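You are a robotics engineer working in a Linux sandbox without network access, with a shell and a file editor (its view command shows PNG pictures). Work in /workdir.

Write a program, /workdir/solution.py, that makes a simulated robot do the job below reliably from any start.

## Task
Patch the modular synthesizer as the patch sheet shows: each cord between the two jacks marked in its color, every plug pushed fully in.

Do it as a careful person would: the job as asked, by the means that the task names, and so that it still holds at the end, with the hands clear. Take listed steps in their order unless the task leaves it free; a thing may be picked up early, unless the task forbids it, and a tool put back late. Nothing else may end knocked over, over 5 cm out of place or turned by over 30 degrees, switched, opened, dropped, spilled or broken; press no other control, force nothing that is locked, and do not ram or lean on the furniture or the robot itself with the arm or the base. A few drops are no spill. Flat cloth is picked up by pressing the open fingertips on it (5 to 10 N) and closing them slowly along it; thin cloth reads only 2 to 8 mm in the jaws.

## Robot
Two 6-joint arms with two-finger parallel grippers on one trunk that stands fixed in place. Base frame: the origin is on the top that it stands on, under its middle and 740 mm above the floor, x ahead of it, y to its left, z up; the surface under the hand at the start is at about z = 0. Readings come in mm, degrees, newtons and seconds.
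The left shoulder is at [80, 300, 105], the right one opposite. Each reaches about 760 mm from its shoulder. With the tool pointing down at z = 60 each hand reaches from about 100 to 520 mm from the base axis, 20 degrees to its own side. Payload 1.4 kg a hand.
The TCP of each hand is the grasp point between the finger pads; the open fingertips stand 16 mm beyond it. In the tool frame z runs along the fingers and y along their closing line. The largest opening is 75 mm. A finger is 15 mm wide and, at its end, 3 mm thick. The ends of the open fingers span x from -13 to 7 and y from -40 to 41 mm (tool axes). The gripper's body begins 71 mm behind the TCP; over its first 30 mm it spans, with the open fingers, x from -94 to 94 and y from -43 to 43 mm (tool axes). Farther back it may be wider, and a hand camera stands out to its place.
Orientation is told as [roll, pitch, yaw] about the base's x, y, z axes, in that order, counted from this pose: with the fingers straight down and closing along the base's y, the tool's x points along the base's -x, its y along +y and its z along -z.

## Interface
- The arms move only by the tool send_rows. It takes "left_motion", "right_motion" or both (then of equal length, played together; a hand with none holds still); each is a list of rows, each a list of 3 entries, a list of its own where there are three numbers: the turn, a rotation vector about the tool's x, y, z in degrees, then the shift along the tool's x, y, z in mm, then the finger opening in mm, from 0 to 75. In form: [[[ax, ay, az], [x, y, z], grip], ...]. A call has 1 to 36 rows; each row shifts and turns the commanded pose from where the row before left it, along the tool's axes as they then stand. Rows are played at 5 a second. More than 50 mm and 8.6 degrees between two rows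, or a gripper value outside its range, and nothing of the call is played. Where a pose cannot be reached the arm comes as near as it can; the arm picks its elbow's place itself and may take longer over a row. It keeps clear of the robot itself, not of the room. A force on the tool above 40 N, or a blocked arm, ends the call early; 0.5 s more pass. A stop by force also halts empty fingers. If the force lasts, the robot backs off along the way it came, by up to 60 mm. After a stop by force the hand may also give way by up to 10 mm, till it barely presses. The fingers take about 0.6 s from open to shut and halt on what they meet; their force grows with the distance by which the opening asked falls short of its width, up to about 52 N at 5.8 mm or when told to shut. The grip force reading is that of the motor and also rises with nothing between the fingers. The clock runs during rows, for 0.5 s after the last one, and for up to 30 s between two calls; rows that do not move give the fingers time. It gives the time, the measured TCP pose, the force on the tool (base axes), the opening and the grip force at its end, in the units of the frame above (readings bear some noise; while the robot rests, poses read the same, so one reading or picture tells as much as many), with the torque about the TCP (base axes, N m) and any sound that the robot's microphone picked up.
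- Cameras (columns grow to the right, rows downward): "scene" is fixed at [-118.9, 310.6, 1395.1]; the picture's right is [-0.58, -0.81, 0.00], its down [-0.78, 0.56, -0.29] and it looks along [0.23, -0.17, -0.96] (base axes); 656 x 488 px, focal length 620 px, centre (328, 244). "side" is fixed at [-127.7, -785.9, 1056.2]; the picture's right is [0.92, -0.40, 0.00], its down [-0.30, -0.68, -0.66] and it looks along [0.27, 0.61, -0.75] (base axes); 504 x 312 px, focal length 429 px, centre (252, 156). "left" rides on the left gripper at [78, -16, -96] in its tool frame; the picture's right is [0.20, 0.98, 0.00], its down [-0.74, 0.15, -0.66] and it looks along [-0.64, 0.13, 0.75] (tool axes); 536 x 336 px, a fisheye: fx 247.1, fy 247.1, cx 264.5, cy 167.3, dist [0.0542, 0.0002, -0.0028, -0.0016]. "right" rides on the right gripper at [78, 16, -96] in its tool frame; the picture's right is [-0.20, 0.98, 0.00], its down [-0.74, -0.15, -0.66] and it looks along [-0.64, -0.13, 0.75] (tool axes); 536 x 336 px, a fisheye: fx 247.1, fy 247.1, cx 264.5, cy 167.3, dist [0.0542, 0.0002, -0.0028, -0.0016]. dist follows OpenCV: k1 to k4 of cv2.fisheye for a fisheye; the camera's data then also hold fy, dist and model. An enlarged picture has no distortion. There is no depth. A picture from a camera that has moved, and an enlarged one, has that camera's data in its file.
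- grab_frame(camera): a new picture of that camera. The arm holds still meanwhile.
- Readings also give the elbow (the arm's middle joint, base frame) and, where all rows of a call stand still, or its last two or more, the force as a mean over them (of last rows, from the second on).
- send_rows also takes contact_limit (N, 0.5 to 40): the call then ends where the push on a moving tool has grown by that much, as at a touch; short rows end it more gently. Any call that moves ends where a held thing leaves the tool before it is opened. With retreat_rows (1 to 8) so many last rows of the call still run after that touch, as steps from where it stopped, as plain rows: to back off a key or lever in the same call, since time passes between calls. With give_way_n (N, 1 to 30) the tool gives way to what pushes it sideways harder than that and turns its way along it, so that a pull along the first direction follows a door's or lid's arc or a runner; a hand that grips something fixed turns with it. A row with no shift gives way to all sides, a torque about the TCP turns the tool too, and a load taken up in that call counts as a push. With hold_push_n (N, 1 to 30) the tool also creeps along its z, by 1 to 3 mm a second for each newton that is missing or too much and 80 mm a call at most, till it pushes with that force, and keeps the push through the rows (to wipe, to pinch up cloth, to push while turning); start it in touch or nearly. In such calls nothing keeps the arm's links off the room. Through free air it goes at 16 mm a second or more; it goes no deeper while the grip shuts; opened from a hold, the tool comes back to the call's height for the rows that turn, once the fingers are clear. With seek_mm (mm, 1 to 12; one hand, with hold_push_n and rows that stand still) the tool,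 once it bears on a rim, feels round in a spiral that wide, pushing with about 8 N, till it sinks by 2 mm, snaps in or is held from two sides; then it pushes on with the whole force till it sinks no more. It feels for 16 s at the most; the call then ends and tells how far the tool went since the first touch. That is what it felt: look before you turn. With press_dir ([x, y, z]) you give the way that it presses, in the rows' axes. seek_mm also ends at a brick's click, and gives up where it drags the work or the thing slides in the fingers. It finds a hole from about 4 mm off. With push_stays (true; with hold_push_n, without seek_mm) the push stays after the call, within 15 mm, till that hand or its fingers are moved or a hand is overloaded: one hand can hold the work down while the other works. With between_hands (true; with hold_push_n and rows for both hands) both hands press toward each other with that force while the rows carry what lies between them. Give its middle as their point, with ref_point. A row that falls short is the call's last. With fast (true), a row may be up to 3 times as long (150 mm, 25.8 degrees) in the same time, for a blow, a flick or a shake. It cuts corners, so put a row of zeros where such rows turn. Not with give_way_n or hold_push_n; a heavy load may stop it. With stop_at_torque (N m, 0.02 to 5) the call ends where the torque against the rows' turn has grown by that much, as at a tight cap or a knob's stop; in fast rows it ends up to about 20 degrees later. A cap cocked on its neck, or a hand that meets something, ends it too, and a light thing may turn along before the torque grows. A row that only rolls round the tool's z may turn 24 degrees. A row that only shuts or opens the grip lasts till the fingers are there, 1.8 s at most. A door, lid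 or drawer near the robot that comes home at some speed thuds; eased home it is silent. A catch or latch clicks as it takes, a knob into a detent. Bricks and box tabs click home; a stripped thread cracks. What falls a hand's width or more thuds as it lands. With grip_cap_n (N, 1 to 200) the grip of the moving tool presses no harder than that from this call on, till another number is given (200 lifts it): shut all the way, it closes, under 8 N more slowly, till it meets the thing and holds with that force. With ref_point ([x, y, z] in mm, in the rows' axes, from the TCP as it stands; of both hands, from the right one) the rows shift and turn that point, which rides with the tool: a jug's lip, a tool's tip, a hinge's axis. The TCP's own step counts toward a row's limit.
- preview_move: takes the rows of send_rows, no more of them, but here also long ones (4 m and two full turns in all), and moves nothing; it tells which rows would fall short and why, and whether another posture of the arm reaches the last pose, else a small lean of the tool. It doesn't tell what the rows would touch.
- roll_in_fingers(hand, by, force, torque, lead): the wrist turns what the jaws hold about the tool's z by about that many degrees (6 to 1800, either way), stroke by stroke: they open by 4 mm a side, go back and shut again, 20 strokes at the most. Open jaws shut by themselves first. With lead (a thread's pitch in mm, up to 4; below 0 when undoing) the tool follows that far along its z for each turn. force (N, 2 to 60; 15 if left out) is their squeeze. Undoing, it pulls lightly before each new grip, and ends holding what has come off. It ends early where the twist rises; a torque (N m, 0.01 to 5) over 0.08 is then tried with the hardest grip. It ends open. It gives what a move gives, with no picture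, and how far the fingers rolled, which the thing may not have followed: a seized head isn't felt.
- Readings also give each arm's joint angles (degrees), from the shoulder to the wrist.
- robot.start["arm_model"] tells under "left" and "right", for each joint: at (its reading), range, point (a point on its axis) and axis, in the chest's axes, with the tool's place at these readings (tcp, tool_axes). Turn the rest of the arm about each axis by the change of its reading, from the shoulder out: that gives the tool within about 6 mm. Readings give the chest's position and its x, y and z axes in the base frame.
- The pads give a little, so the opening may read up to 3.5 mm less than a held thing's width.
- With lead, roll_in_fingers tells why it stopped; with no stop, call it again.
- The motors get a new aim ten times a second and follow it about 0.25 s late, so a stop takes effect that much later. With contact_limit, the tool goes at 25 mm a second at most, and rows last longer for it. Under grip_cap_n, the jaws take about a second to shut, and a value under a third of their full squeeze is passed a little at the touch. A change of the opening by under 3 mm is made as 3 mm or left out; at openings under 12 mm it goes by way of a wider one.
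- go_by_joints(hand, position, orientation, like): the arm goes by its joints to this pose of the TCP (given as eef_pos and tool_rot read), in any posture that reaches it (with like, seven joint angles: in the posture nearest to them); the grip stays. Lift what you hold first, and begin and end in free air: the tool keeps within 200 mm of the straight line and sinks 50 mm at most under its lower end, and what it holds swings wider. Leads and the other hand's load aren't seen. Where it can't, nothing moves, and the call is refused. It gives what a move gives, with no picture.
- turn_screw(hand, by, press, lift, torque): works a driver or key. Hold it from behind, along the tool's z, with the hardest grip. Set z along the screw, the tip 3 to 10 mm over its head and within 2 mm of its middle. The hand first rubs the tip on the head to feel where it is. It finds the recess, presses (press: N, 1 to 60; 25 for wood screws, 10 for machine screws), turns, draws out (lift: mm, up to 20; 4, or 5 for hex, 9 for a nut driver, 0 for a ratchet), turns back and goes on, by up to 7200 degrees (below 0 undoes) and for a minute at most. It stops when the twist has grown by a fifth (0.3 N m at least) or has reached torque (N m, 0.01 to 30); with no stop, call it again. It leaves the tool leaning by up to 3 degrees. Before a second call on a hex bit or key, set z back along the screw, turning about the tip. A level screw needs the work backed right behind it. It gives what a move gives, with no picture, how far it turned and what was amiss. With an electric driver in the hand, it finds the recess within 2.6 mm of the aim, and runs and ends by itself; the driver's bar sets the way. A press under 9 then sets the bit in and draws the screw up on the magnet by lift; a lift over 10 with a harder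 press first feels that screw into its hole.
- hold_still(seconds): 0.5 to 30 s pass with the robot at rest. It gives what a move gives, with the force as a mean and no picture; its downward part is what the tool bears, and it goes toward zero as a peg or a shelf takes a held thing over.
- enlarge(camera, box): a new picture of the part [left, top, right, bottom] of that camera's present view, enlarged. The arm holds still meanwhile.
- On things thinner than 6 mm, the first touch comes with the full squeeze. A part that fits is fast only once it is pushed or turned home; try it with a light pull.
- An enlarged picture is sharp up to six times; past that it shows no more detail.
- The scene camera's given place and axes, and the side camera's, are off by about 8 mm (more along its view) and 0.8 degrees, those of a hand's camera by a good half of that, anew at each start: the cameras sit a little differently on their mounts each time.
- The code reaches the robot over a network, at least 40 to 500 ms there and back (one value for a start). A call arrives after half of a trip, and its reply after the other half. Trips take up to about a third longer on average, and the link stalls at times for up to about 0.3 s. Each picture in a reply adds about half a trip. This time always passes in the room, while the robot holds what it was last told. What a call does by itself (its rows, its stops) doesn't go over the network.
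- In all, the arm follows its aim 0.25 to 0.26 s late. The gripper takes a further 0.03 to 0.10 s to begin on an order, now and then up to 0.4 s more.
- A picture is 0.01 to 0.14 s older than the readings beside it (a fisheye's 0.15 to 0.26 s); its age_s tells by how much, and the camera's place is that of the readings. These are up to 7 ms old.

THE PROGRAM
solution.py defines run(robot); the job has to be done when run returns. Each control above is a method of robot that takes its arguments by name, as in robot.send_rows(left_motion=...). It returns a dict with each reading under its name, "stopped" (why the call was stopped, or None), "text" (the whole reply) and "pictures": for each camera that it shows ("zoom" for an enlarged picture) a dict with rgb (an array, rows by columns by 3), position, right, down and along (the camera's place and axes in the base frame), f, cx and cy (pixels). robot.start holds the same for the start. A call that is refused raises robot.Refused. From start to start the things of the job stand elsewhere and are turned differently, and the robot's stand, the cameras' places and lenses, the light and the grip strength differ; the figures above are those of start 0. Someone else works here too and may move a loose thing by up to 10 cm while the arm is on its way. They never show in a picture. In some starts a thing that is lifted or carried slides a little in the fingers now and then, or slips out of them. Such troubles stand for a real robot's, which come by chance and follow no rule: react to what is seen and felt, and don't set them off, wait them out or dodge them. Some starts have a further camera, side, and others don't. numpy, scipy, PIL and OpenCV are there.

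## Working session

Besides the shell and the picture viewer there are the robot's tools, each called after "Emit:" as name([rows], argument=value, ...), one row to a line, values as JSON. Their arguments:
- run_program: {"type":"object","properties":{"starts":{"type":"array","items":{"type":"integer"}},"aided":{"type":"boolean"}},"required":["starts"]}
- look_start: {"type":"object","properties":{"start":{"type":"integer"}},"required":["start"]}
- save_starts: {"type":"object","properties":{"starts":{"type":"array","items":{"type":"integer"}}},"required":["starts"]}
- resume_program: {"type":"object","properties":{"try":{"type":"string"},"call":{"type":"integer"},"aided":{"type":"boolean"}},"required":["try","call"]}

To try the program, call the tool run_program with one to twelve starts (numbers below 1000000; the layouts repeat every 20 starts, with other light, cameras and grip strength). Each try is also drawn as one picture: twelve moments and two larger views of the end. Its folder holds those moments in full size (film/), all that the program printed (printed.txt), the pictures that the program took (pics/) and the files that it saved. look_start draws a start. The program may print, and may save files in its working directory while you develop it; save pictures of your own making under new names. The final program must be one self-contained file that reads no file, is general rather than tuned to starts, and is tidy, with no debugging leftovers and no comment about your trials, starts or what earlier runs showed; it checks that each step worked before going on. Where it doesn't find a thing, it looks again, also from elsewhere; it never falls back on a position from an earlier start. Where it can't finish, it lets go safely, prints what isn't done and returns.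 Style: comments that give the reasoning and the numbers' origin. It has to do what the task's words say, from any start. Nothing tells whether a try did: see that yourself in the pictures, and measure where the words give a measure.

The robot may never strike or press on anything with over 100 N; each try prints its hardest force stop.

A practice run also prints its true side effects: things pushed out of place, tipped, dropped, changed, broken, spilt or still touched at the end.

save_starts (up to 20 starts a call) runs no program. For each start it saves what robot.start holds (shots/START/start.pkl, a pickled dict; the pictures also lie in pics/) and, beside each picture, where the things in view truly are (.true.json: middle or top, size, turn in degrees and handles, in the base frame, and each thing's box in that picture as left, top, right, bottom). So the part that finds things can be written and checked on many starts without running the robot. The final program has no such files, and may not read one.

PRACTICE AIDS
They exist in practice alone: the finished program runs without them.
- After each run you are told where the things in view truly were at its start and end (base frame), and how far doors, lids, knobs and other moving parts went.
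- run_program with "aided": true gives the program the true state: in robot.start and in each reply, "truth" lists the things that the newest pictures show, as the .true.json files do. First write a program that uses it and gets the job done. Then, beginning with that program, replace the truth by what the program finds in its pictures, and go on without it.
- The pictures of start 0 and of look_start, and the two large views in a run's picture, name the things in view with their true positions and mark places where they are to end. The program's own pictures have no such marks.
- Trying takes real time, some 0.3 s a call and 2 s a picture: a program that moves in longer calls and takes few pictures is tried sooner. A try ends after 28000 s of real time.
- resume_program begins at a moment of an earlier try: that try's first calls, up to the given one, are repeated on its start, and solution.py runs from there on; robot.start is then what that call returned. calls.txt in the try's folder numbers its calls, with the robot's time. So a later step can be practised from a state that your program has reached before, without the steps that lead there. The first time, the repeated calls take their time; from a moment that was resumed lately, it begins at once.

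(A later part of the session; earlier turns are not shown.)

```bash
cd /workdir; wc -l m/*.py; cat build.sh; cat ed.py; sed -n 1,330p m/g_job.py
```

```text
   167 m/a_geom.py
   197 m/b_panel.py
   256 m/c_plug.py
    48 m/d_sheet.py
   303 m/e_arm.py
   300 m/f_plan.py
   937 m/g_job.py
  2208 total
#!/bin/sh
cd /workdir
if [ "$1" = final ]; then cat m/*.py > solution.py; else cat m/*.py dbg.py var.py > solution.py; fi
python3 -c "compile(open('solution.py').read(),'s','exec')"
def _f(f): return '/workdir/m/'+f+'.py' if '.' not in f else f
def sub(f,a,b):
    s=open(_f(f)).read()
    if s.count(a)!=1: print('EDIT FAILED',f,s.count(a),a[:70]); return
    open(_f(f),'w').write(s.replace(a,b))
def between(f,a,z,b):
    s=open(_f(f)).read(); i=s.find(a); j=s.find(z,i+1) if z else len(s)
    if s.count(a)!=1 or j<0: print('EDIT FAILED',f,s.count(a),j,a[:70]); open('/workdir/failed.txt','a').write(b); return
    open(_f(f),'w').write(s[:i]+b+s[j:])
# -------------------------------------------------------------------------------------- the job

# Under the light grip a plug turns between the pads. Under the firm one it doesn't, yet it slips
# out before a snagged cord can tear. The full one is only for pushing it home and out again.
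LIGHT_GRIP, FIRM_GRIP, FULL_GRIP = 6, 30, 200
FLATTEST = 50.0  # held flatter than this, a plug can't be stood upright by leaning the tool
RESTING = 12.0  # how far a plug stands out that has only been let down on the jack's spring
GIVE = 1.4  # how much deeper a tip reads than it is, when it bears on the panel
FREE_HEIGHT = 190.0  # empty fingertips pass over the cords' arches
CARRY_HEIGHT = 145.0  # a carried plug passes over most of them, and hardly pulls on its own cord
HANGING_HEIGHT = 520.0  # a cord that is held by one end hangs free
SIDEWAYS = np.array([0, 1.0, 0])  # in the tool, the line along which the fingers close
SNUG = 18  # an opening that frees the 14 mm barrel, but lets no 4.6 mm cord slip in beside it
FINE = (3, 1.5, 0.8, 0.4, 0.25)  # edge widths for fitting a plug in a hand's enlarged picture
# A plug snaps home at 27 to 33 N, and the robot stops at 40 N, its own friction included. So the
# push grows by stages: the forces, and a twist (N m) that goes round the plug in case it sticks.
HOME_PUSH = [([6, 12, 17, 21, 24, 26], 0), ([27] * 9, 0.2), ([30], 0), ([30] * 9, 0.35), ([32], 0),
             ([33.5], 0)]
# Where a hand looks for a plug that the fixed camera can't see: along the walls, on top, outside.
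LOOKOUTS = [(x, side * y, z) for side in (-1, 1) for x, y, z in (
    (0, 200, -45), (110, 200, -45), (148, 90, -45), (-40, 90, -45), (50, 90, 8), (10, 350, -45),
    (170, 320, -45))]


class Missed(Trouble):
    """The plug is still in the fingers, but not where it was thought to be."""


class Snagged(Trouble):
    """A cord held the hand back while it carried a plug."""


class Job:
    def __init__(self, robot):
        self.robot = robot
        self.hands = [Hand(robot, side) for side in ('left', 'right')]
        self.scene = View(robot.start['pictures']['scene'])
        self.panel = self.plan = None
        self.patch = {}  # colour: its two jacks
        self.seated = set()  # jacks
        self.held = None  # the plug in the fingers, in the tool's frame
        self.failures = dict.fromkeys(COLOURS, 0)  # since each cord's last progress
        self.setbacks = collections.Counter()  # with a colour's plug in a jack
        self.last_seen = {}  # colour: where its loose end was left
        # Since anything was last touched: the hands' sightings, and those that proved wrong.
        self.closer, self.mistaken = [], []

    # ---- getting about

    @staticmethod
    def lifted(hand, p, R, height=0):
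        """Joints for this pose raised to a height, or nearly; the fingers may tip outward."""
        p = p + shortfall(p[2], height) * UP
        across, best = unit(np.cross(p - hand.chain.points[0], UP)), (np.inf, None)
        for tip in range(0, 91, 6):
            if tip < best[0]:
                q = hand.joints_for(p, turn(tip * across) @ R, -np.inf)
                best = min(best, (tip + 20 * shortfall(hand.room(q), 3), q), key=lambda b: b[0])
        return np.clip(best[1], *(hand.chain.range + [3, -3]).T)

    def travel_height(self, R):
        if self.held is None:
            return FREE_HEIGHT + 16
        return CARRY_HEIGHT + max(-(R @ self.held.at(0))[2], 16)

    def glide(self, hand, p, R, height=0, **options):
        """To a pose that need not be met exactly, along a straight line where that can be done."""
        goal = self.lifted(hand, p, R, height)
        try:
            path = hand.line_path(hand.q, hand.pose(goal))
        except Unreachable:
            path = list(np.linspace(hand.q, goal, 7)[1:])
        hand.follow(path, **options)

    def rise(self, hand):
        p, R = hand.pose()
        if p[2] < self.travel_height(R) - 5:
            self.glide(hand, p, R, self.travel_height(R), free=False)

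    def travel(self, hand, p, R, **options):
        """Straight up, across above everything, and straight down to a pose."""
        for other in self.hands:
            if other is not hand:
                self.park(other)
        self.rise(hand)
        start, goal = hand.q, self.lifted(hand, p, R, self.travel_height(R))
        # With a plug it goes by stages, since a taut cord would drag the synthesizer along.
        stages = 1 if self.held is None else int(norm(hand.pose(goal)[0] - hand.pose()[0]) / 80) + 1
        for q in np.linspace(start, goal, stages + 1)[1:]:
            hand.swing(q, rest=1, **options)
            if self.held is not None and hand.is_held_back():
                hand.swing(start, free=False)
                raise Snagged('a cord holds the hand back')
        self.glide(hand, p, R)

    def park(self, hand):
        if np.abs(hand.q - PARKED).max() > 5:
            self.rise(hand)
            hand.swing(np.r_[hand.q[0], PARKED[1:5], hand.q[5] / 2], PARKED)
            hand.anchor()

    # ---- looking

    def whole_scene(self):
        return View(self.robot.grab_frame(camera='scene')['pictures']['scene'])

    def scene_at(self, point, radius):
        box = self.scene.box_round(point, radius, False)
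        view = View(self.robot.enlarge(camera='scene', box=box)['pictures']['zoom'])
        return view.moved(self.panel.camera_error) if self.panel else view

    def find_panel(self):
        for radius in (130, 160, 200):
            origin, yaw = rough_panel(self.whole_scene())
            views = [self.scene_at(origin + turn(yaw * UP) @ [50, y, 0], radius) for y in (95, -95)]
            try:
                return Panel(views, origin, yaw)
            except Trouble:
                continue
        raise Trouble('the synthesizer was not found')

    def calibrate(self, hand):
        """Look at the panel from unlike postures until the arm's errors are known."""
        for q in self.plan.viewpoints(hand):
            if hand.sightings:
                hand.swing((hand.q + q) / 2 + [0, 0, -8, 0, 0, 0], q)
            else:
                self.travel(hand, *hand.pose(q), opening=28)
            if hand.take_bearings(self.panel) and len(hand.sightings) == 6:
                break
        if len(hand.sightings) < 3:
            raise Trouble(f'the {hand.side} camera did not find the panel')

    def sheet_views(self):
        """Views of the sheet: the fixed camera's, then a hand's from several places."""
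        middle = self.panel.world([370, 0, 60])
        yield self.scene_at(middle, 260)
        hand = min(self.hands, key=lambda h: norm(h.chain.points[0] - middle))
        for x, y, z, lean in ((110, 0, 170, 60), (60, 80, 200, 65), (60, -80, 200, 65),
                              (0, 0, 160, 70)):
            self.travel(hand, self.panel.world([x, y, z]), self.panel.R @ tool_axes(180, -lean))
            yield hand.look_at(middle, 280)

    def hole(self, jack):
        return self.panel.world(JACKS[jack])

    def plug_in(self, jack, colour, depth=COLLAR):
        return Plug(colour, self.hole(jack) + (MIDDLE - depth) * UP, -UP)

    def open_jacks(self, colour):
        return [jack for jack in self.patch[colour] if jack not in self.seated]

    def jacks_holding(self, colour):
        return [jack for jack, plug in self.plan.standing.items() if plug.colour == colour]

    def sightings(self, view, colour):
        """What may be a colour's loose plugs in a view; a standing plug is a coloured spot too."""
        standing = [view.pixel(self.plan.standing[jack].middle)
                    for jack in self.jacks_holding(colour)]
        if len(standing) < 2 and (colour, 'plugs') not in view.maps:
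            view.maps[colour, 'plugs'] = lying_plugs(view, colour, self.panel)
        return [plug for plug in view.maps.get((colour, 'plugs'), []) if all(
            norm(view.pixel(plug.middle) - pixel) > 20 * view.f / norm(plug.middle - view.p)
            for pixel in standing)]

    def gather(self, colour, least=-2):
        """The likeliest sightings of a colour's loose plugs, best first."""
        rated = [(plug.score, plug) for view in self.plan.views
                 for plug in self.sightings(view, colour)]
        rated += [(plug.score + 3 * (plug.score > 0), plug) for plug in self.closer
                  if plug.colour == colour]
        rated = [(score - 6 * sum(map(plug.is_like, self.mistaken)), plug) for score, plug in rated]
        kept = []
        for score, plug in sorted(rated, key=lambda pair: -pair[0]):
            if score > least and all(norm(plug.middle - other.middle) > 12 for other in kept):
                kept.append(plug)
        return kept

    def list_loose(self):
        self.plan.loose = [plug for colour in self.patch
                           for plug in self.gather(colour)[:2 - len(self.jacks_holding(colour))]]

    def is_sure(self, plug):
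        return plug.score > 3 and not any(map(plug.is_like, self.mistaken))

    def ends_missing(self, colour):
        """How many of a cord's ends are neither in a jack nor seen beyond doubt."""
        return 2 - len(self.jacks_holding(colour)) - sum(map(self.is_sure, self.plan.lying(colour)))

    def panel_has_moved(self):
        """Check the synthesizer's place with the fixed camera."""
        def follow(panel):
            return panel.follow(self.scene_at(panel.world([45, 0, 0]), 200))

        panel, before = self.panel, copy.copy(self.panel)
        marks = follow(panel)
        if not marks or norm(panel.o - before.o) > 2:
            # After a long shift, labels may be taken for their neighbours: try the outline too.
            other = copy.copy(before)
            other.o, yaw = rough_panel(self.whole_scene())
            other.R = turn(yaw * UP)
            if follow(other) > marks:
                panel.o, panel.R = other.o, other.R
        for jack, plug in self.plan.standing.items():
            on_panel = plug.seen_from(before.o, before.R)
            self.plan.standing[jack] = on_panel.carried_by(panel.o, panel.R)
        moved = norm(panel.world(JACKS) - before.world(JACKS)).max() > 2
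        for hand in self.hands:
            if moved:  # bearings may have been taken from it since it moved
                del hand.sightings[hand.trusted:]
            hand.trusted = len(hand.sightings)
        return moved

    def survey(self):
        """Find the loose plugs with the fixed camera, and see that the others still stand."""
        for hand in self.hands:
            self.park(hand)
        self.panel_has_moved()
        self.plan.views = [self.scene_at(self.panel.world([80, y, -45]), 240)
                           for y in (390, 130, -130, -390)]
        for jack, plug in list(self.plan.standing.items()):
            if self.share_seen(plug) < 0.3 and self.inspect(jack) is None:
                self.forget(jack)
        self.list_loose()

    def share_seen(self, plug):
        view = min(self.plan.views, key=lambda v: norm(v.pixel(plug.middle) - v.size / 2))
        return colour_share(view, plug)

    def forget(self, jack):
        self.seated.discard(jack)
        return self.plan.standing.pop(jack)

    def look_out(self, point, slant=0, lean=0):
        """Take a hand to where it sees the point; returns the hand, or None if neither can."""
        ways = [(choice.cost + 0.01 * norm(point - hand.chain.points[0]), hand, choice)
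                for hand in self.hands
                for choice in [self.plan.lookout(hand, point, slant, lean)] if choice]
        _, hand, choice = min(ways, key=lambda way: way[0], default=[None] * 3)
        if hand:
            self.travel(hand, *choice.poses[0], opening=40)
        return hand

    def inspect(self, jack):
        """How far a plug stands out, from up to three sides; None if it isn't seen at all."""
        readings = []
        for slant in (30, -30, 0):
            hand = self.look_out(self.hole(jack) + 20 * UP, slant, -30)
            if hand:
                hand.take_bearings(self.panel)
                readings += [r for r in [self.standing_proud(hand, jack)] if r is not None]
            if readings and abs(readings[-1]) < 4:
                break
        return min(readings, key=abs, default=None)

    def search(self, colour):
        """Find a colour's missing plugs with the hands' cameras, which see behind the case too."""
        for jack in set(range(len(JACKS))) - set(self.plan.standing):
            plug = self.plug_in(jack, colour, COLLAR - RESTING)
            if self.ends_missing(colour) and self.share_seen(plug) > 0.8:
                self.plan.standing[jack] = plug  # it may have been left there by mishap
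                if self.inspect(jack) is None:
                    self.forget(jack)
                self.list_loose()
        near, checked = self.last_seen.get(colour, self.panel.o), []
        places = sorted(self.panel.world(LOOKOUTS), key=lambda point: norm(point - near))
        places[3:3] = [plug.middle for plug in self.gather(colour, -12) if plug.score < -2][:2]
        while self.ends_missing(colour) and places and len(checked) < 30:
            # What was only glimpsed, as at a picture's edge or behind a finger, comes first.
            doubtful = [plug.middle for plug in self.gather(colour)[:4] if not self.is_sure(plug)
                        and all(norm(plug.middle - point) > 20 for point in checked)]
            checked.append((doubtful or places).pop(0))
            hand = self.look_out(checked[-1])
            if hand:
                self.closer += self.sightings(hand.look_at(checked[-1], 100), colour)
                self.list_loose()

    def look_at_held(self, hand):
        p, R = hand.pose()
        view = hand.look_at(p + R @ self.held.at(34), 44)
        return view.placed((view.p - p) @ R, R.T @ view.R)

    def measure_held(self, hand, likely, unlikely):
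        """Measure the plug in the fingers, whose flat pads leave it free only in their plane.

        It is looked for near the given angles; at an unlikely one it has to fit clearly better.
        Returns whether it is there: a true fit scores about 0.3, a false one under 0.15.
        """
        views, held = [self.look_at_held(hand)], self.held
        fits = [(fit.score - 0.04 * (angle in unlikely), fit) for angle in (*likely, *unlikely)
                for fit in [fit_plug(
                    views, Plug(held.colour, held.middle * [1, 0, 1], heading(0, angle)), SIDEWAYS,
                    [5, 1, 2, 0.7, 4], FINE[1:], flanks=0)]]
        self.held = max(fits, key=lambda pair: pair[0])[1]
        return 11 < hand.width < 15 and self.held.score > 0.16

    def standing_proud(self, hand, jack):
        """How far the plug in a jack is seen to stand out from home; None if it isn't seen."""
        home = self.plug_in(jack, self.plan.standing[jack].colour)
        proud = drawn_back(hand.look_at(home.middle + 5 * UP, 42), home)
        if proud is not None:
            self.plan.standing[jack] = self.plug_in(jack, home.colour, COLLAR - proud)
        return proud

    # ---- handling a plug

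    def confirm(self, views, plug):
        """A sighted plug as two close views have it, which tell if it leans on something."""
        fit = fit_plug(views, plug, np.cross(UP, plug.way), [6, 6, 8, 10, 15], (4, 2.5, 1.5, 0.8))
        fit.score = max(likeness(view, fit) for view in views)
        if fit.score < 3:
            others = [other for view in views for other in self.sightings(view, plug.colour)]
            if fit.score < -3 or any(other.score > fit.score and other.way @ fit.way < 0.7 and
                                     norm(other.middle - fit.middle) < 25 for other in others):
                self.mistaken.append(plug)
                self.closer += others
                raise Trouble(f'the {plug.colour} plug is not as it was seen')
        self.closer.append(fit)
        return fit

    @staticmethod
    def feel_for_floor(hand, p, R):
        """Lower the tool to about p, till the fingertips just touch; returns where that is.

        Heights are seen to 5 mm or so, and a barrel that is pinched above its middle pops out.
        """
        hand.line((p - 9 * UP, R), step=7, free=False)
        p = np.r_[p[:2], hand.pose()[0][2]]
        hand.command([hand.joints_for(p + 0.7 * UP, R, -np.inf)], rest=1)  # friction keeps it down
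        return p
```

```bash
cd /workdir; sed -n 330,660p m/g_job.py
```

```text
        return p

    def pick(self, hand, plug, backward=False):
        """Take a loose plug by its barrel with the light grip, and lift it a little."""
        choice, side = self.plan.grasp(hand, plug, backward), unit(np.cross(UP, plug.way))
        p, R = choice.poses[0]
        p = p + 2 * choice.aside + max(50, PANEL_TOP + 35 - p[2]) * UP
        self.travel(hand, p + 25 * side, R, opening=choice.opening)
        views = [hand.look_at(plug.at(40), 62)]
        self.glide(hand, p - 25 * side, R)
        plug, height = self.confirm(views + [hand.look_at(plug.at(40), 62)], plug), p[2] - 15
        choice = self.plan.grasp(hand, plug, backward)
        if choice is None:
            raise Trouble(f'the {plug.colour} plug cannot be taken like this')
        (p, R), away = choice.poses[0], unit(choice.aside)
        self.glide(hand, p + 6 * away, R, height, opening=choice.opening, rest=0)
        self.glide(hand, p + 6 * away + 22 * UP, R)
        view = hand.look_at(plug.at(38), 48)
        seen = fit_plug([view], plug, side, [3, 3, 1.5, 3, 3], FINE[:4])
        if likeness(view, seen) > -3:  # else a finger or a cord is in front of it
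            p, plug = p + (seen.middle - plug.middle) * [1, 1, 0.5], seen
        self.closer, self.mistaken = [], []
        hand.settle(p + 2 * away + 12 * UP, R, 1.2)
        if norm(choice.aside) > 4:  # let the wall guide the finger down behind the plug
            p = p - 4 * away
            hand.line((p + 12 * UP, R), step=4, free=False)
        level, raised = p[2], plug.middle[2] - BARREL_RADIUS - self.plan.floor_under(plug.middle)
        for again in (True, False):
            p = self.feel_for_floor(hand, p, R)
            hand.command(opening=0, rest=8, grip_cap_n=LIGHT_GRIP)
            if hand.width < 11:
                break
            # If the floor was lower than planned, the plug was either propped up or seen too high.
            way, sunk = unit(plug.way @ R * [1, 0, 1]), max(min(level - p[2], raised), 0)
            self.held = Plug(plug.colour, PINCH - (MIDDLE - HOLD) * way - [0, 0, sunk / 2], way)
            p = p + 12 * away
            self.glide(hand, p + 25 * UP, R, free=False)
            angle = angle_in_fingers(self.held)
            taken = self.measure_held(hand, [angle], [angle - 15, angle + 15])
            off = (self.held.at(HOLD) - PINCH) @ self.held.way
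            if taken and (abs(off) < 6 or not again):
                return
            # Held by one end of its barrel, it would turn out of the fingers when it is swung.
            # And whatever else may be in them is put back, not carried off.
            hand.line((p, R), step=7, free=False)
            hand.command(opening=24, rest=3)
            self.held, p, away = None, p + off * unit(plug.way * [1, 1, 0]), 0 * away
            if not taken:
                break
        raise Trouble(f'the {plug.colour} plug was not taken as it should be')

    @staticmethod
    def push_along(hand, arc, toward):
        """Take the pinch along an arc about the plug's tip, which bears on the wall.

        Turning the plug takes 1 to 4 N, and each newton bends the soft wrist by 5.5 mm. So the
        push is found step by step. The hand rises only as far as it has truly come forward, or
        it would draw the plug out of the pads.
        """
        pinches = np.array([p + R @ PINCH for p, R in arc])
        stations, spin, force = pinches @ toward, turn_vector(arc[-1][1] @ arc[0][1].T), 1.5
        for _ in range(16):
            p, R = hand.pose()
            now = (p + R @ PINCH) @ toward
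            if now > stations[-1] - 2.5:
                return
            goal = min(max(now, stations[0]) + 7, stations[-1])
            pinch = pinches[0] + (goal - stations[0]) * toward
            pinch[2] = np.interp(goal - 3, stations, pinches[:, 2])
            R = turn(spin * np.interp(goal, stations[[0, -1]], [0, 1])) @ arc[0][1]
            hand.line((pinch - R @ PINCH, R), step=4, free=False, push=(PINCH, force * toward))
            lag = (pinch - R @ PINCH - hand.pose()[0]) @ toward
            force += np.clip(0.18 * lag, -0.7, min(0.7, 5.5 - force))

    def swing_upright(self, hand, other_end):
        """Turn the plug between the pads against the back wall, grip it firmly and measure it."""
        def planned():
            choice = self.plan.swing(hand, self.held, other_end)
            if choice is None:
                raise Trouble('the back wall is out of reach')
            *arc, clear = choice.poses
            return arc, clear, unit(clear[1][:, 0] * [1, 1, 0])

        arc, clear, toward = planned()
        angle = angle_in_fingers(self.held)
        if angle < FLATTEST:
            self.travel(hand, arc[0][0] - 14 * toward + 32 * UP, arc[0][1])
            # On the way its cord may have turned it. Pointing upward, it would swing the wrong way.
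            if not self.measure_held(hand, [angle], [angle - 36, angle - 18, angle + 18]) or \
                    angle_in_fingers(self.held) < -22:
                raise Trouble(f'the {self.held.colour} plug has turned in the fingers')
            arc, clear, toward = planned()
            p, R = arc[0]
            hand.line((p - 14 * toward + 32 * UP, R), (p - 14 * toward, R), step=8,
                      grip_cap_n=LIGHT_GRIP)
            hand.settle(p - 3 * toward, R, 1.5)
            self.push_along(hand, arc, toward)
            hand.command(rest=4, grip_cap_n=FIRM_GRIP)
            hand.line(clear, free=False)
            self.held.middle = self.held.middle + [-4, 0, 2]  # it creeps so while it turns
        else:
            hand.command(rest=4, grip_cap_n=FIRM_GRIP)
            self.travel(hand, *clear)
        self.glide(hand, clear[0] + 20 * UP, clear[1])  # here the plain mat is behind the plug
        if not self.measure_held(hand, [58, 67, 76], [0, 15, 30, 44]):
            raise Trouble(f'the {self.held.colour} plug has turned in the fingers')

    def upright_at(self, hole, R):
        """The pose near R that holds the plug vertical with its tip at a point."""
        R = turn(np.degrees(np.cross(R @ self.held.way, -UP))) @ R
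        return hole - R @ self.held.at(0), R

    @staticmethod
    def touch_down(hand, p, R):
        """Lower the tool through a pose; returns how far below it got.

        10 mm of command are 5 to 8 N. More would turn a plug in the fingers if its tip sticks.
        """
        hand.settle(p + 4 * UP, R)
        hand.line((p - 10 * UP, R), step=4, free=False)
        return p[2] - hand.pose()[0][2]

    @staticmethod
    def sweep(hand, p, R, radius):
        """Sweep cords outward from a jack with the plug's tip, or its collar would clamp them."""
        turns = np.arange(0, 631, 45)
        radii = np.interp(turns, [0, 270], [5, radius])  # it starts just outside the hole
        spiral = radii[:, None] * heading(azimuth_of(R[:, 1]) + turns)
        hand.line((p + spiral[0] + 8 * UP, R), (p + spiral[0] + 1.5 * UP, R), free=False, rest=1)
        hand.follow([hand.joints_for(p + point, R, -np.inf)
                     for point in [*(spiral[1:] + 1.5 * UP), 5 * UP]], free=False, rest=0)

    def liked_slant(self, colour, jack):
        """After a setback a hand comes from another side, as a cord may hang where it went."""
        return (0, 35, -35, 60, -60)[self.setbacks[colour, jack] % 5]

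    def enter(self, hand, jack):
        """Set the upright plug into a jack as far as it goes without force; open the fingers."""
        colour = self.held.colour
        choice = self.plan.insertion(hand, self.held, jack, liked=self.liked_slant(colour, jack))
        if choice is None:
            raise Trouble(f'{jack_name(jack)} is out of reach')
        p, R = choice.poses[0]
        ahead, aside = unit(R[:, 0] * [1, 1, 0]), R[:, 1]
        self.travel(hand, p + 16 * UP, R)
        hand.command(rest=2, grip_cap_n=FULL_GRIP)
        if not hand.take_bearings(self.panel) and self.panel_has_moved():
            raise Missed('the synthesizer has moved')
        view = self.look_at_held(hand)
        slid = drawn_back(view, self.held) or 0  # in the shade or behind its cord it may not show
        if abs(slid) > 5:
            raise Missed('the plug has slid in the fingers')
        self.held.middle = self.held.at(MIDDLE + slid)
        # The camera judges poorly how far the tip is from it; a touch beside the jack tells.
        p, R = self.upright_at(self.hole(jack), R)
        higher = self.touch_down(hand, p + 13 * aside, R) - GIVE
        hand.line((p + 13 * aside + (8 - higher) * UP, R), free=False)
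        if abs(higher) > 6:
            raise Missed('the tip is not where it was seen')
        self.held = self.held.moved_along_sight(view.p, -higher)
        p, R = self.upright_at(self.hole(jack), R)
        if self.plan.standing:
            self.sweep(hand, p, R, 23 if self.setbacks[colour, jack] else 17)
        # The tip finds the hole from 2 mm off. A plug that has turned on the way has it ahead.
        for forth, across in ((0, 0), (-3, 0), (3, 0), (0, 3), (0, -3), (-6, 0)):
            place = p + forth * ahead + across * aside
            if self.touch_down(hand, place, R) > GIVE + 3:
                break
            hand.line((place + 6 * UP, R), step=8, free=False)
        else:
            raise Missed(f'the plug did not find {jack_name(jack)}')
        depth = self.work_in(hand, self.held.at(0))
        if abs(COLLAR - RESTING - depth) > 2.5:  # it isn't on the jack's spring
            slid = drawn_back(self.look_at_held(hand), self.held)
            if slid is None or abs(slid) > 3 or not 13 < depth < 22:
                raise Missed(f'the plug did not go into {jack_name(jack)}')
        depth = min(depth, COLLAR - RESTING)
        self.plan.standing[jack], self.held = self.plug_in(jack, colour, depth), None
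        hand.command(opening=SNUG, rest=4)

    def work_in(self, hand, tip):
        """Push a plug down on its jack's spring; returns how deep it is.

        Four degrees aslant it jams, so it is rocked for as long as that helps: first against the
        way that it tends to turn in the fingers, and back only if the tip is too deep to skid.
        """
        depth, tilt = -np.inf, 4
        for rocks_left in range(4, -1, -1):
            self.push(hand, tip, [([4, 8, 11, 14], 0)])
            p, R = hand.pose()
            pivot = p + R @ tip
            gain, depth = PANEL_TOP - pivot[2] - depth, PANEL_TOP - pivot[2]
            if depth > 16 or not rocks_left or gain < 0.8 and (tilt < 0 or depth < 9):
                return depth
            tilt = -8 if gain < 0.8 else 4 * np.sign(tilt)
            R = R @ turn(-tilt * SIDEWAYS)
            hand.line((pivot - R @ tip, R), step=0.8, free=False, push=(tip, -11 * UP))

    @staticmethod
    def push(hand, tip, stages):
        """Push a plug straight down by stages, and ease off; True if it snapped in.

        A command that merely lies below the plug would bend the soft wrist and jam the shaft,
        so each joint is given the very torque of a vertical push.
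        """
        hand.has_heard('snap')
        for forces, twist in stages:
            twists = twist * heading(45 * np.arange(len(forces)))
            twists[-1] = 0
            try:
                hand.command([hand.pushing(hand.q, tip, -force * UP, twist)
                              for force, twist in zip(forces, twists)])
            except Trouble:  # the plug's jump into the jack can trip the arm's force stop
                return hand.has_heard('snap')
            # After the last row, that stop takes the command back without telling.
            if forces[-1] > max(20, 2 * norm(hand.force)):
                hand.anchor()
            snapped = hand.has_heard('snap')
            if snapped:
                hand.command([hand.pushing(hand.q, tip, -20 * UP)])
                break
        hand.command(np.linspace(hand.aim_q, hand.q, 4)[1:])
        return snapped

    def reach_standing(self, jack, hand=None):
        """Bring a hand's open fingers to both sides of a standing plug; returns the hand."""
        liked = self.liked_slant(self.plan.standing[jack].colour, jack)
        choice, hand = min(((self.plan.insertion(h, HELD_UPRIGHT, jack, 28, liked), h)
                            for h in ([hand] if hand else self.hands)), key=lambda c: cost_of(c[0]))
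        if choice is None:
            raise Trouble(f'{jack_name(jack)} is out of reach')
        R = choice.poses[0][1]
        p, ahead = self.plan.standing[jack].middle - R @ DEEP_PINCH, unit(R[:, 0] * [1, 1, 0])
        # Coming down in front of the plug, the fingers brush its cord back and don't pinch it.
        self.travel(hand, p + 14 * ahead + 40 * UP, R, opening=28)
        if not hand.take_bearings(self.panel) and self.panel_has_moved():
            raise Trouble('the synthesizer has moved')
        self.standing_proud(hand, jack)
        hand.line((self.plan.standing[jack].middle - R @ DEEP_PINCH + 14 * ahead + 8 * UP, R),
                  step=12)
        return hand

    def grip_standing(self, hand, jack):
        """Close the open fingers deep on a plug that stands between them; returns how it is held.

        They close lightly first, since a cord that is caught beside the plug must not be crushed.
        """
        plug, camera_side = self.plan.standing[jack], hand.pose()[1][:, 0]
        for lean in (-SWING_LEAN, np.degrees(np.arcsin(camera_side[2]))):  # else as it leans now
            R = tool_axes(azimuth_of(camera_side), lean)
            p = plug.middle - R @ DEEP_PINCH
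            if hand.room(hand.joints_for(p, R, -np.inf)) > 6:
                break
        for again in (True, True, False):
            hand.settle(p, R, 1.0)
            hand.command(opening=0, rest=7, grip_cap_n=LIGHT_GRIP)
            # A cord that can't be shaken off from three sides is held along with the barrel.
            if 11 < hand.width < (14.5 if again or self.setbacks[plug.colour, jack] < 2 else 19):
                hand.command(rest=3, grip_cap_n=FULL_GRIP)
                return plug.seen_from(*hand.pose())
            if hand.width < 3:
                self.forget(jack)
                break
            if again:  # sliding down close along the barrel, the fingers strip a cord off it
                hand.command(opening=26, rest=3)
                hand.line((p + 28 * UP, R), step=10, free=False)
                hand.command(opening=SNUG, rest=3)
                hand.settle(p + 26 * UP, R, 1.0)
                hand.line((p, R), step=5, free=False)
        self.setbacks[plug.colour, jack] += 1
        raise Trouble(f'the {plug.colour} plug in {jack_name(jack)} was not gripped')

    def push_home(self, hand, jack, again):
        """Grip the plug anew, so that nothing strains it sideways, push it home and check it.

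        If it doesn't snap in, it has jammed or a cord is under its collar. With again, it is then
        drawn out, to be set in anew, and the answer is False.
        """
        held = self.grip_standing(hand, jack)
        if self.plan.standing[jack].at(0)[2] > PANEL_TOP - 15:
            self.work_in(hand, held.at(0))
        snapped = self.push(hand, held.at(0), HOME_PUSH)
        self.setbacks[held.colour, jack] += not snapped
        if again and not snapped:
            self.pull_out(hand, jack, held)
            return False
        self.let_go(hand, 35)
        hand.take_bearings(self.panel)
        # A cord in front of the plug can mislead the camera by some millimetres, but hardly by 8.
        if (self.standing_proud(hand, jack) or 0) > 8 or not snapped:
            raise Trouble(f'the plug is not home in {jack_name(jack)}')
        self.plan.standing[jack] = self.plug_in(jack, held.colour)
        self.seated.add(jack)
        return True

    def pull_out(self, hand, jack, held):
        """Draw a gripped plug out of its jack; it is then held as if it had been swung."""
        self.held, (p, R) = held, hand.pose()
        depth = shortfall((p + R @ held.at(0))[2], PANEL_TOP)
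        self.forget(jack)
        for force in (0, 8, 16, 24):
            hand.line((p + (depth + 10) * UP, R), step=7, free=False, push=(held.at(0), force * UP))
            if hand.pose()[0][2] > p[2] + depth:
                hand.command(rest=1, grip_cap_n=FIRM_GRIP)
                hand.has_heard('pop')
                return
        self.plan.standing[jack], self.held = self.plug_in(jack, held.colour, depth), None
        raise Trouble(f'the plug did not come out of {jack_name(jack)}')

    def unplug(self, jack, hand=None):
        """Take a standing plug out of its jack; returns the hand that holds it."""
        hand = self.reach_standing(jack, hand)
        self.pull_out(hand, jack, self.grip_standing(hand, jack))
        return hand

    def let_go(self, hand, up):
        hand.command(opening=26, rest=4, grip_cap_n=FIRM_GRIP)
        self.held = None
        p, R = hand.pose()
        self.glide(hand, p + up * UP, R, free=False)

    def lay_down(self, hand, spot):
        choice = self.plan.laying(hand, self.held, spot)
        if choice is None:
            raise Trouble('no place to lay the plug')
        p, R = choice.poses[0]
        self.travel(hand, p + 20 * UP, R)
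        hand.settle(p + 10 * UP, R, 2)
        hand.line((p, R), step=5, free=False)
        self.let_go(hand, 30)
```

```bash
cd /workdir; sed -n 660,960p m/g_job.py
```

```text
    def draw_out(self, colour):
        """Lift a cord high by one end and lay it down again, so that its other end comes free."""
        hand = self.unplug(self.jacks_holding(colour)[0])
        self.rise(hand)
        hand.command(rest=2, grip_cap_n=2 * LIGHT_GRIP)
        outward = self.panel.R[:, 1] * np.sign(hand.chain.points[0, 1])
        spot = self.free_spot(hand, self.panel.world([190, 0, 0]) + 300 * outward)
        # Set down in front of the spot, the hanging plug falls over with its tip to the robot.
        self.last_seen[colour] = spot.at(-80) + 60 * outward
        p, R = hand.pose()
        for point in (p, self.last_seen[colour]):
            self.glide(hand, point, R, HANGING_HEIGHT, free=False)
        self.glide(hand, point, R, HANGING_HEIGHT - 150, free=False)
        self.lay_down(hand, spot)

    def free_spot(self, hand, near):
        for _, spot in self.plan.spots(self.held, near):
            if self.plan.laying(hand, self.held, spot):
                return spot
        raise Trouble('there is no place to lay the plug')

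    # ---- deciding

    def must_pass(self, jack, other):
        """Whether the cord's other end would yet have to pass an end that is in this own jack.

        Each such pass twists the cord, and two of them kink it.
        """
        second, = set(self.patch[other.colour]) - {jack}
        sides = np.array([self.panel.local(other.middle)[1], JACKS[second, 1]]) - JACKS[jack, 1]
        return sides.prod() < -100

    def destination(self, hand, other, held=HELD_UPRIGHT):
        """(cost, jack) for a cord's end, given its other: its own if hand and cord reach it.

        Else it rests loosely in a spare jack. There it drags nothing, and either hand can take it.
        """
        own = [jack for jack in self.patch[other.colour] if jack not in self.plan.standing]
        anchored = any(map(other.is_like, self.plan.standing.values()))
        ways = []
        for jack in set(range(len(JACKS))) - set(self.plan.standing):
            span = cord_needed(other, self.hole(jack))
            if anchored:
                cost = 3 * shortfall(SLACK, span)
            else:  # it is dragged to within about 215 mm, and should stay out on the open mat
                end = self.hole(jack) + (other.at(PLUG_END) - self.hole(jack)) * min(215 / span, 1)
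                cost = 1.5 * shortfall(self.panel.beside(end), 75) + shortfall(170, span) ** 2 / 900
            if jack in own:
                cost += 30 * self.must_pass(jack, other) * anchored
            else:
                # A cord from the jack in front would be caught in the fingers and carried off.
                far = norm(JACKS[own] - JACKS[jack]).max()
                cost += (45 + 60 * (jack - 8 in self.plan.standing) + 0.1 * far
                         + 0.3 * shortfall(280, far))
            ways.append((cost, jack))
        best = np.inf, None
        for cost, jack in sorted(ways):
            if cost < best[0]:
                cost += cost_of(self.plan.insertion(hand, held, jack))
                best = min(best, (cost, jack), key=lambda way: way[0])
        return best

    def carry_to(self, hand, jack, other, measured):
        """Take the held plug to a jack; it is swung upright first unless it is known to be."""
        colour, pushed = self.held.colour, False
        for _ in range(5):
            if not measured:
                self.swing_upright(hand, other.at(PLUG_END))
            measured = False
            if angle_in_fingers(self.held) < FLATTEST:
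                continue
            if self.plan.insertion(hand, self.held, jack) is None:  # not the way that it is held
                _, jack = self.destination(hand, other, self.held)
            if jack is None:
                raise Trouble('no jack is within reach')
            try:
                self.enter(hand, jack)
            except Missed:
                hand.command(rest=1, grip_cap_n=FIRM_GRIP)
                continue
            if jack not in self.patch[colour]:
                return self.let_go(hand, 35)
            if self.push_home(hand, jack, again=not pushed):
                return
            measured = pushed = True
        raise Trouble(f'the {colour} plug would not go into {jack_name(jack)}')

    def bring(self, plug, other):
        """Lay a plug that is turned the wrong way, or too far off, where it can be taken on."""
        grasps = [(choice.cost + 20 * backward, hand, backward) for hand in self.hands
                  for backward in (False, True)
                  for choice in [self.plan.grasp(hand, plug, backward)] if choice]
        best = np.inf, None, None, None
        for cost, spot in self.plan.spots(plug, other.at(PLUG_END))[:200]:
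            if not grasps or cost + min(g[0] for g in grasps) >= best[0]:
                break
            ways = []
            for effort, hand, backward in grasps:
                held = Plug(plug.colour, PINCH, heading(180 * backward, 0 if backward else 8))
                ways.append((effort + cost_of(self.plan.laying(hand, held, spot)), hand, backward))
            effort, hand, backward = min(ways, key=lambda way: way[0])
            if cost + effort < best[0]:
                cost += effort + min(cost_of(self.plan.grasp(h, spot)) for h in self.hands)
                best = min(best, (cost, spot, hand, backward), key=lambda way: way[0])
        _, spot, hand, backward = best
        if spot is not None:
            self.pick(hand, plug, backward)
            self.last_seen[plug.colour] = spot.middle
            self.lay_down(hand, spot)
        return spot is not None

    def finish(self, colour):
        """Both ends are in their jacks: push one home."""
        jack = self.open_jacks(colour)[0]
        hand = self.reach_standing(jack)
        if not self.push_home(hand, jack, again=True):
            self.carry_to(hand, jack, self.plan.standing[self.jacks_holding(colour)[0]], True)

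    def move_loose(self, colour):
        """Take an end off the mat: the one nearer to the case, or after a failure the other."""
        loose = sorted(self.plan.lying(colour), key=lambda plug: self.panel.distance(plug.middle))
        ends = loose + [self.plan.standing[jack] for jack in self.jacks_holding(colour)]
        if len(loose) == 2 and self.failures[colour] % 2:
            loose, ends = loose[1:], ends[::-1]
        ways = []
        for (k, plug), hand in itertools.product(enumerate(loose), self.hands):
            other = ends[-1 - k]  # the plug itself, if the other end is hidden
            cost = cost_of(self.plan.grasp(hand, plug)) + 60 * k
            if cost < np.inf:
                cost += cost_of(self.plan.swing(hand, HELD_LEVEL, other.at(PLUG_END)))
                more, jack = self.destination(hand, other)
                ways.append((cost + more, hand, plug, jack, other))
        cost, hand, plug, jack, other = min(ways, key=lambda way: way[0], default=[np.inf] * 5)
        if cost < np.inf:
            self.last_seen[colour] = (plug if self.jacks_holding(colour) else other).middle
            self.pick(hand, plug)
            self.carry_to(hand, jack, other, False)
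        elif not any(self.bring(plug, ends[-1 - k]) for k, plug in enumerate(loose)):
            self.mistaken += loose
            raise Trouble(f"a {colour} plug {'cannot be reached' if loose else 'was not found'}")

    def move_resting(self, colour):
        """Both ends stand in jacks: take one that isn't in its own nearer to it."""
        jacks, ways = self.jacks_holding(colour), []
        for source, hand in itertools.product(set(jacks) - set(self.patch[colour]), self.hands):
            cost, jack = self.destination(hand, self.plan.standing[sum(jacks) - source])
            cost += cost_of(self.plan.insertion(hand, HELD_UPRIGHT, source, 28))
            # The end that lags behind goes first, as it lets the other one reach farther.
            cost -= 0.1 * norm(JACKS[self.open_jacks(colour)] - JACKS[source]).min()
            ways.append((cost, hand, source, jack))
        cost, hand, source, jack = min(ways, key=lambda way: way[0])
        if cost == np.inf:
            raise Trouble(f'a jack of the {colour} cord cannot be reached')
        self.unplug(source, hand)
        try:
            self.carry_to(hand, jack, self.plan.standing[sum(jacks) - source], True)
        except Snagged:  # a cord that is caught between the fingers comes free when they open
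            self.setbacks[colour, source] += 1
            self.enter(hand, source)
            self.let_go(hand, 35)
            raise

    def advance(self, colour):
        """Do the next thing that this cord needs."""
        stuck = self.failures[colour] % 5 == 4  # drawing a cord out twists it, so that comes late
        if self.ends_missing(colour) and not stuck:
            self.search(colour)
        jacks = self.jacks_holding(colour)
        if set(jacks) == set(self.patch[colour]):
            self.finish(colour)
        elif len(jacks) == 2:
            self.move_resting(colour)
        elif jacks and stuck:
            self.draw_out(colour)
        else:
            self.move_loose(colour)

    def recover(self):
        """After trouble: lay down what is still held, and get the fingers open and clear."""
        for hand in self.hands:
            try:
                hand.back_out()
                if self.held is not None and hand.opening == 0 and hand.width > 5:
                    ends = [self.hole(jack) for jack in self.jacks_holding(self.held.colour)]
                    ends.append(self.last_seen.get(self.held.colour, hand.p))
                    hand.command(rest=1, grip_cap_n=LIGHT_GRIP)  # its cord may be snagged
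                    self.lay_down(hand, self.free_spot(hand, ends[0]))
            finally:
                if hand.opening == 0:
                    self.let_go(hand, 25)
        self.held = None

    def hindrance(self, colour):
        """How much this cord, once it is in, will be in the way of the cords still to come.

        From a front jack it arches over the back jack behind it, and toward its other end.
        """
        to_come = [c for c in self.patch if c != colour and self.open_jacks(c)]
        wanted, total = sum(map(self.open_jacks, to_come), []), 0
        for jack, second in itertools.permutations(self.patch[colour]):
            total += 2 * (jack + 8 in wanted)
            total += jack < 8 and jack + 8 + np.sign(second % 8 - jack) in wanted
        return total

    def next_colour(self):
        """A cord that is half done; else the least hindering and nearest; None if none is left.

        A cord that keeps failing waits until the others are done.
        """
        def rank(colour):
            nearness = [self.panel.distance(plug.middle) for plug in self.plan.lying(colour)]
            return (self.failures[colour] // 7, -len(self.jacks_holding(colour)),
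                    self.hindrance(colour), min(nearness, default=999))
        left = [c for c in self.patch if self.open_jacks(c) and self.failures[c] < 15]
        return min(left, key=rank, default=None)

    def all_home(self):
        """Look at every plug once more: work on later cords may have pulled one up."""
        popped = [hand.has_heard('pop') for hand in self.hands]
        for jack in sorted(self.seated, key=lambda jack: jack % 8):
            proud = self.inspect(jack)
            if any(popped) if proud is None else proud > 5:
                self.seated.discard(jack)
        return self.next_colour() is None

    def prepare(self):
        for hand in self.hands:
            hand.swing(hand.q + [0, 0, -12, -8, 0, 0], PARKED)
        self.panel = self.find_panel()
        self.plan = Planner(self.panel, self.hands, self.panel.world(SHEET_DOTS + [350, 0, -61]))
        for hand in self.hands:
            self.calibrate(hand)
        for hand in self.hands:
            self.park(hand)
        reading = next(filter(None, (read_sheet(v, self.panel) for v in self.sheet_views())), None)
        if reading is None:
            raise Trouble('the patch sheet could not be read')
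        self.patch, self.plan.sheet = reading

    def work(self):
        self.prepare()
        for _ in range(100):  # a cord takes about four steps if nothing goes wrong
            colour = None
            try:
                self.recover()
                self.survey()
                colour = self.next_colour()
                if colour is not None:
                    self.advance(colour)
                    self.failures[colour] = 0
                elif self.all_home():
                    return
            except (Trouble, self.robot.Refused) as trouble:
                print(f'Trying again: {trouble}.')
                if colour is not None:
                    self.failures[colour] += 1

    def leave(self):
        """Take the hands clear, and tell what isn't done."""
        for step in [self.recover] + [functools.partial(self.park, hand) for hand in self.hands]:
            try:
                step()
            except (Trouble, self.robot.Refused) as trouble:
                print(f'While clearing the hands: {trouble}.')
        left = [f'{colour} in {jack_name(jack)}' for colour in self.patch
                for jack in self.open_jacks(colour)]
        print('Not done: ' + (', '.join(left) or 'any cord') + '.' if left or not self.patch
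              else 'All cords are patched and all plugs are home.')


def run(robot):
    job = Job(robot)
    try:
        job.work()
    except (Trouble, robot.Refused) as trouble:
        print(f'Giving up: {trouble}.')
    job.leave()
```

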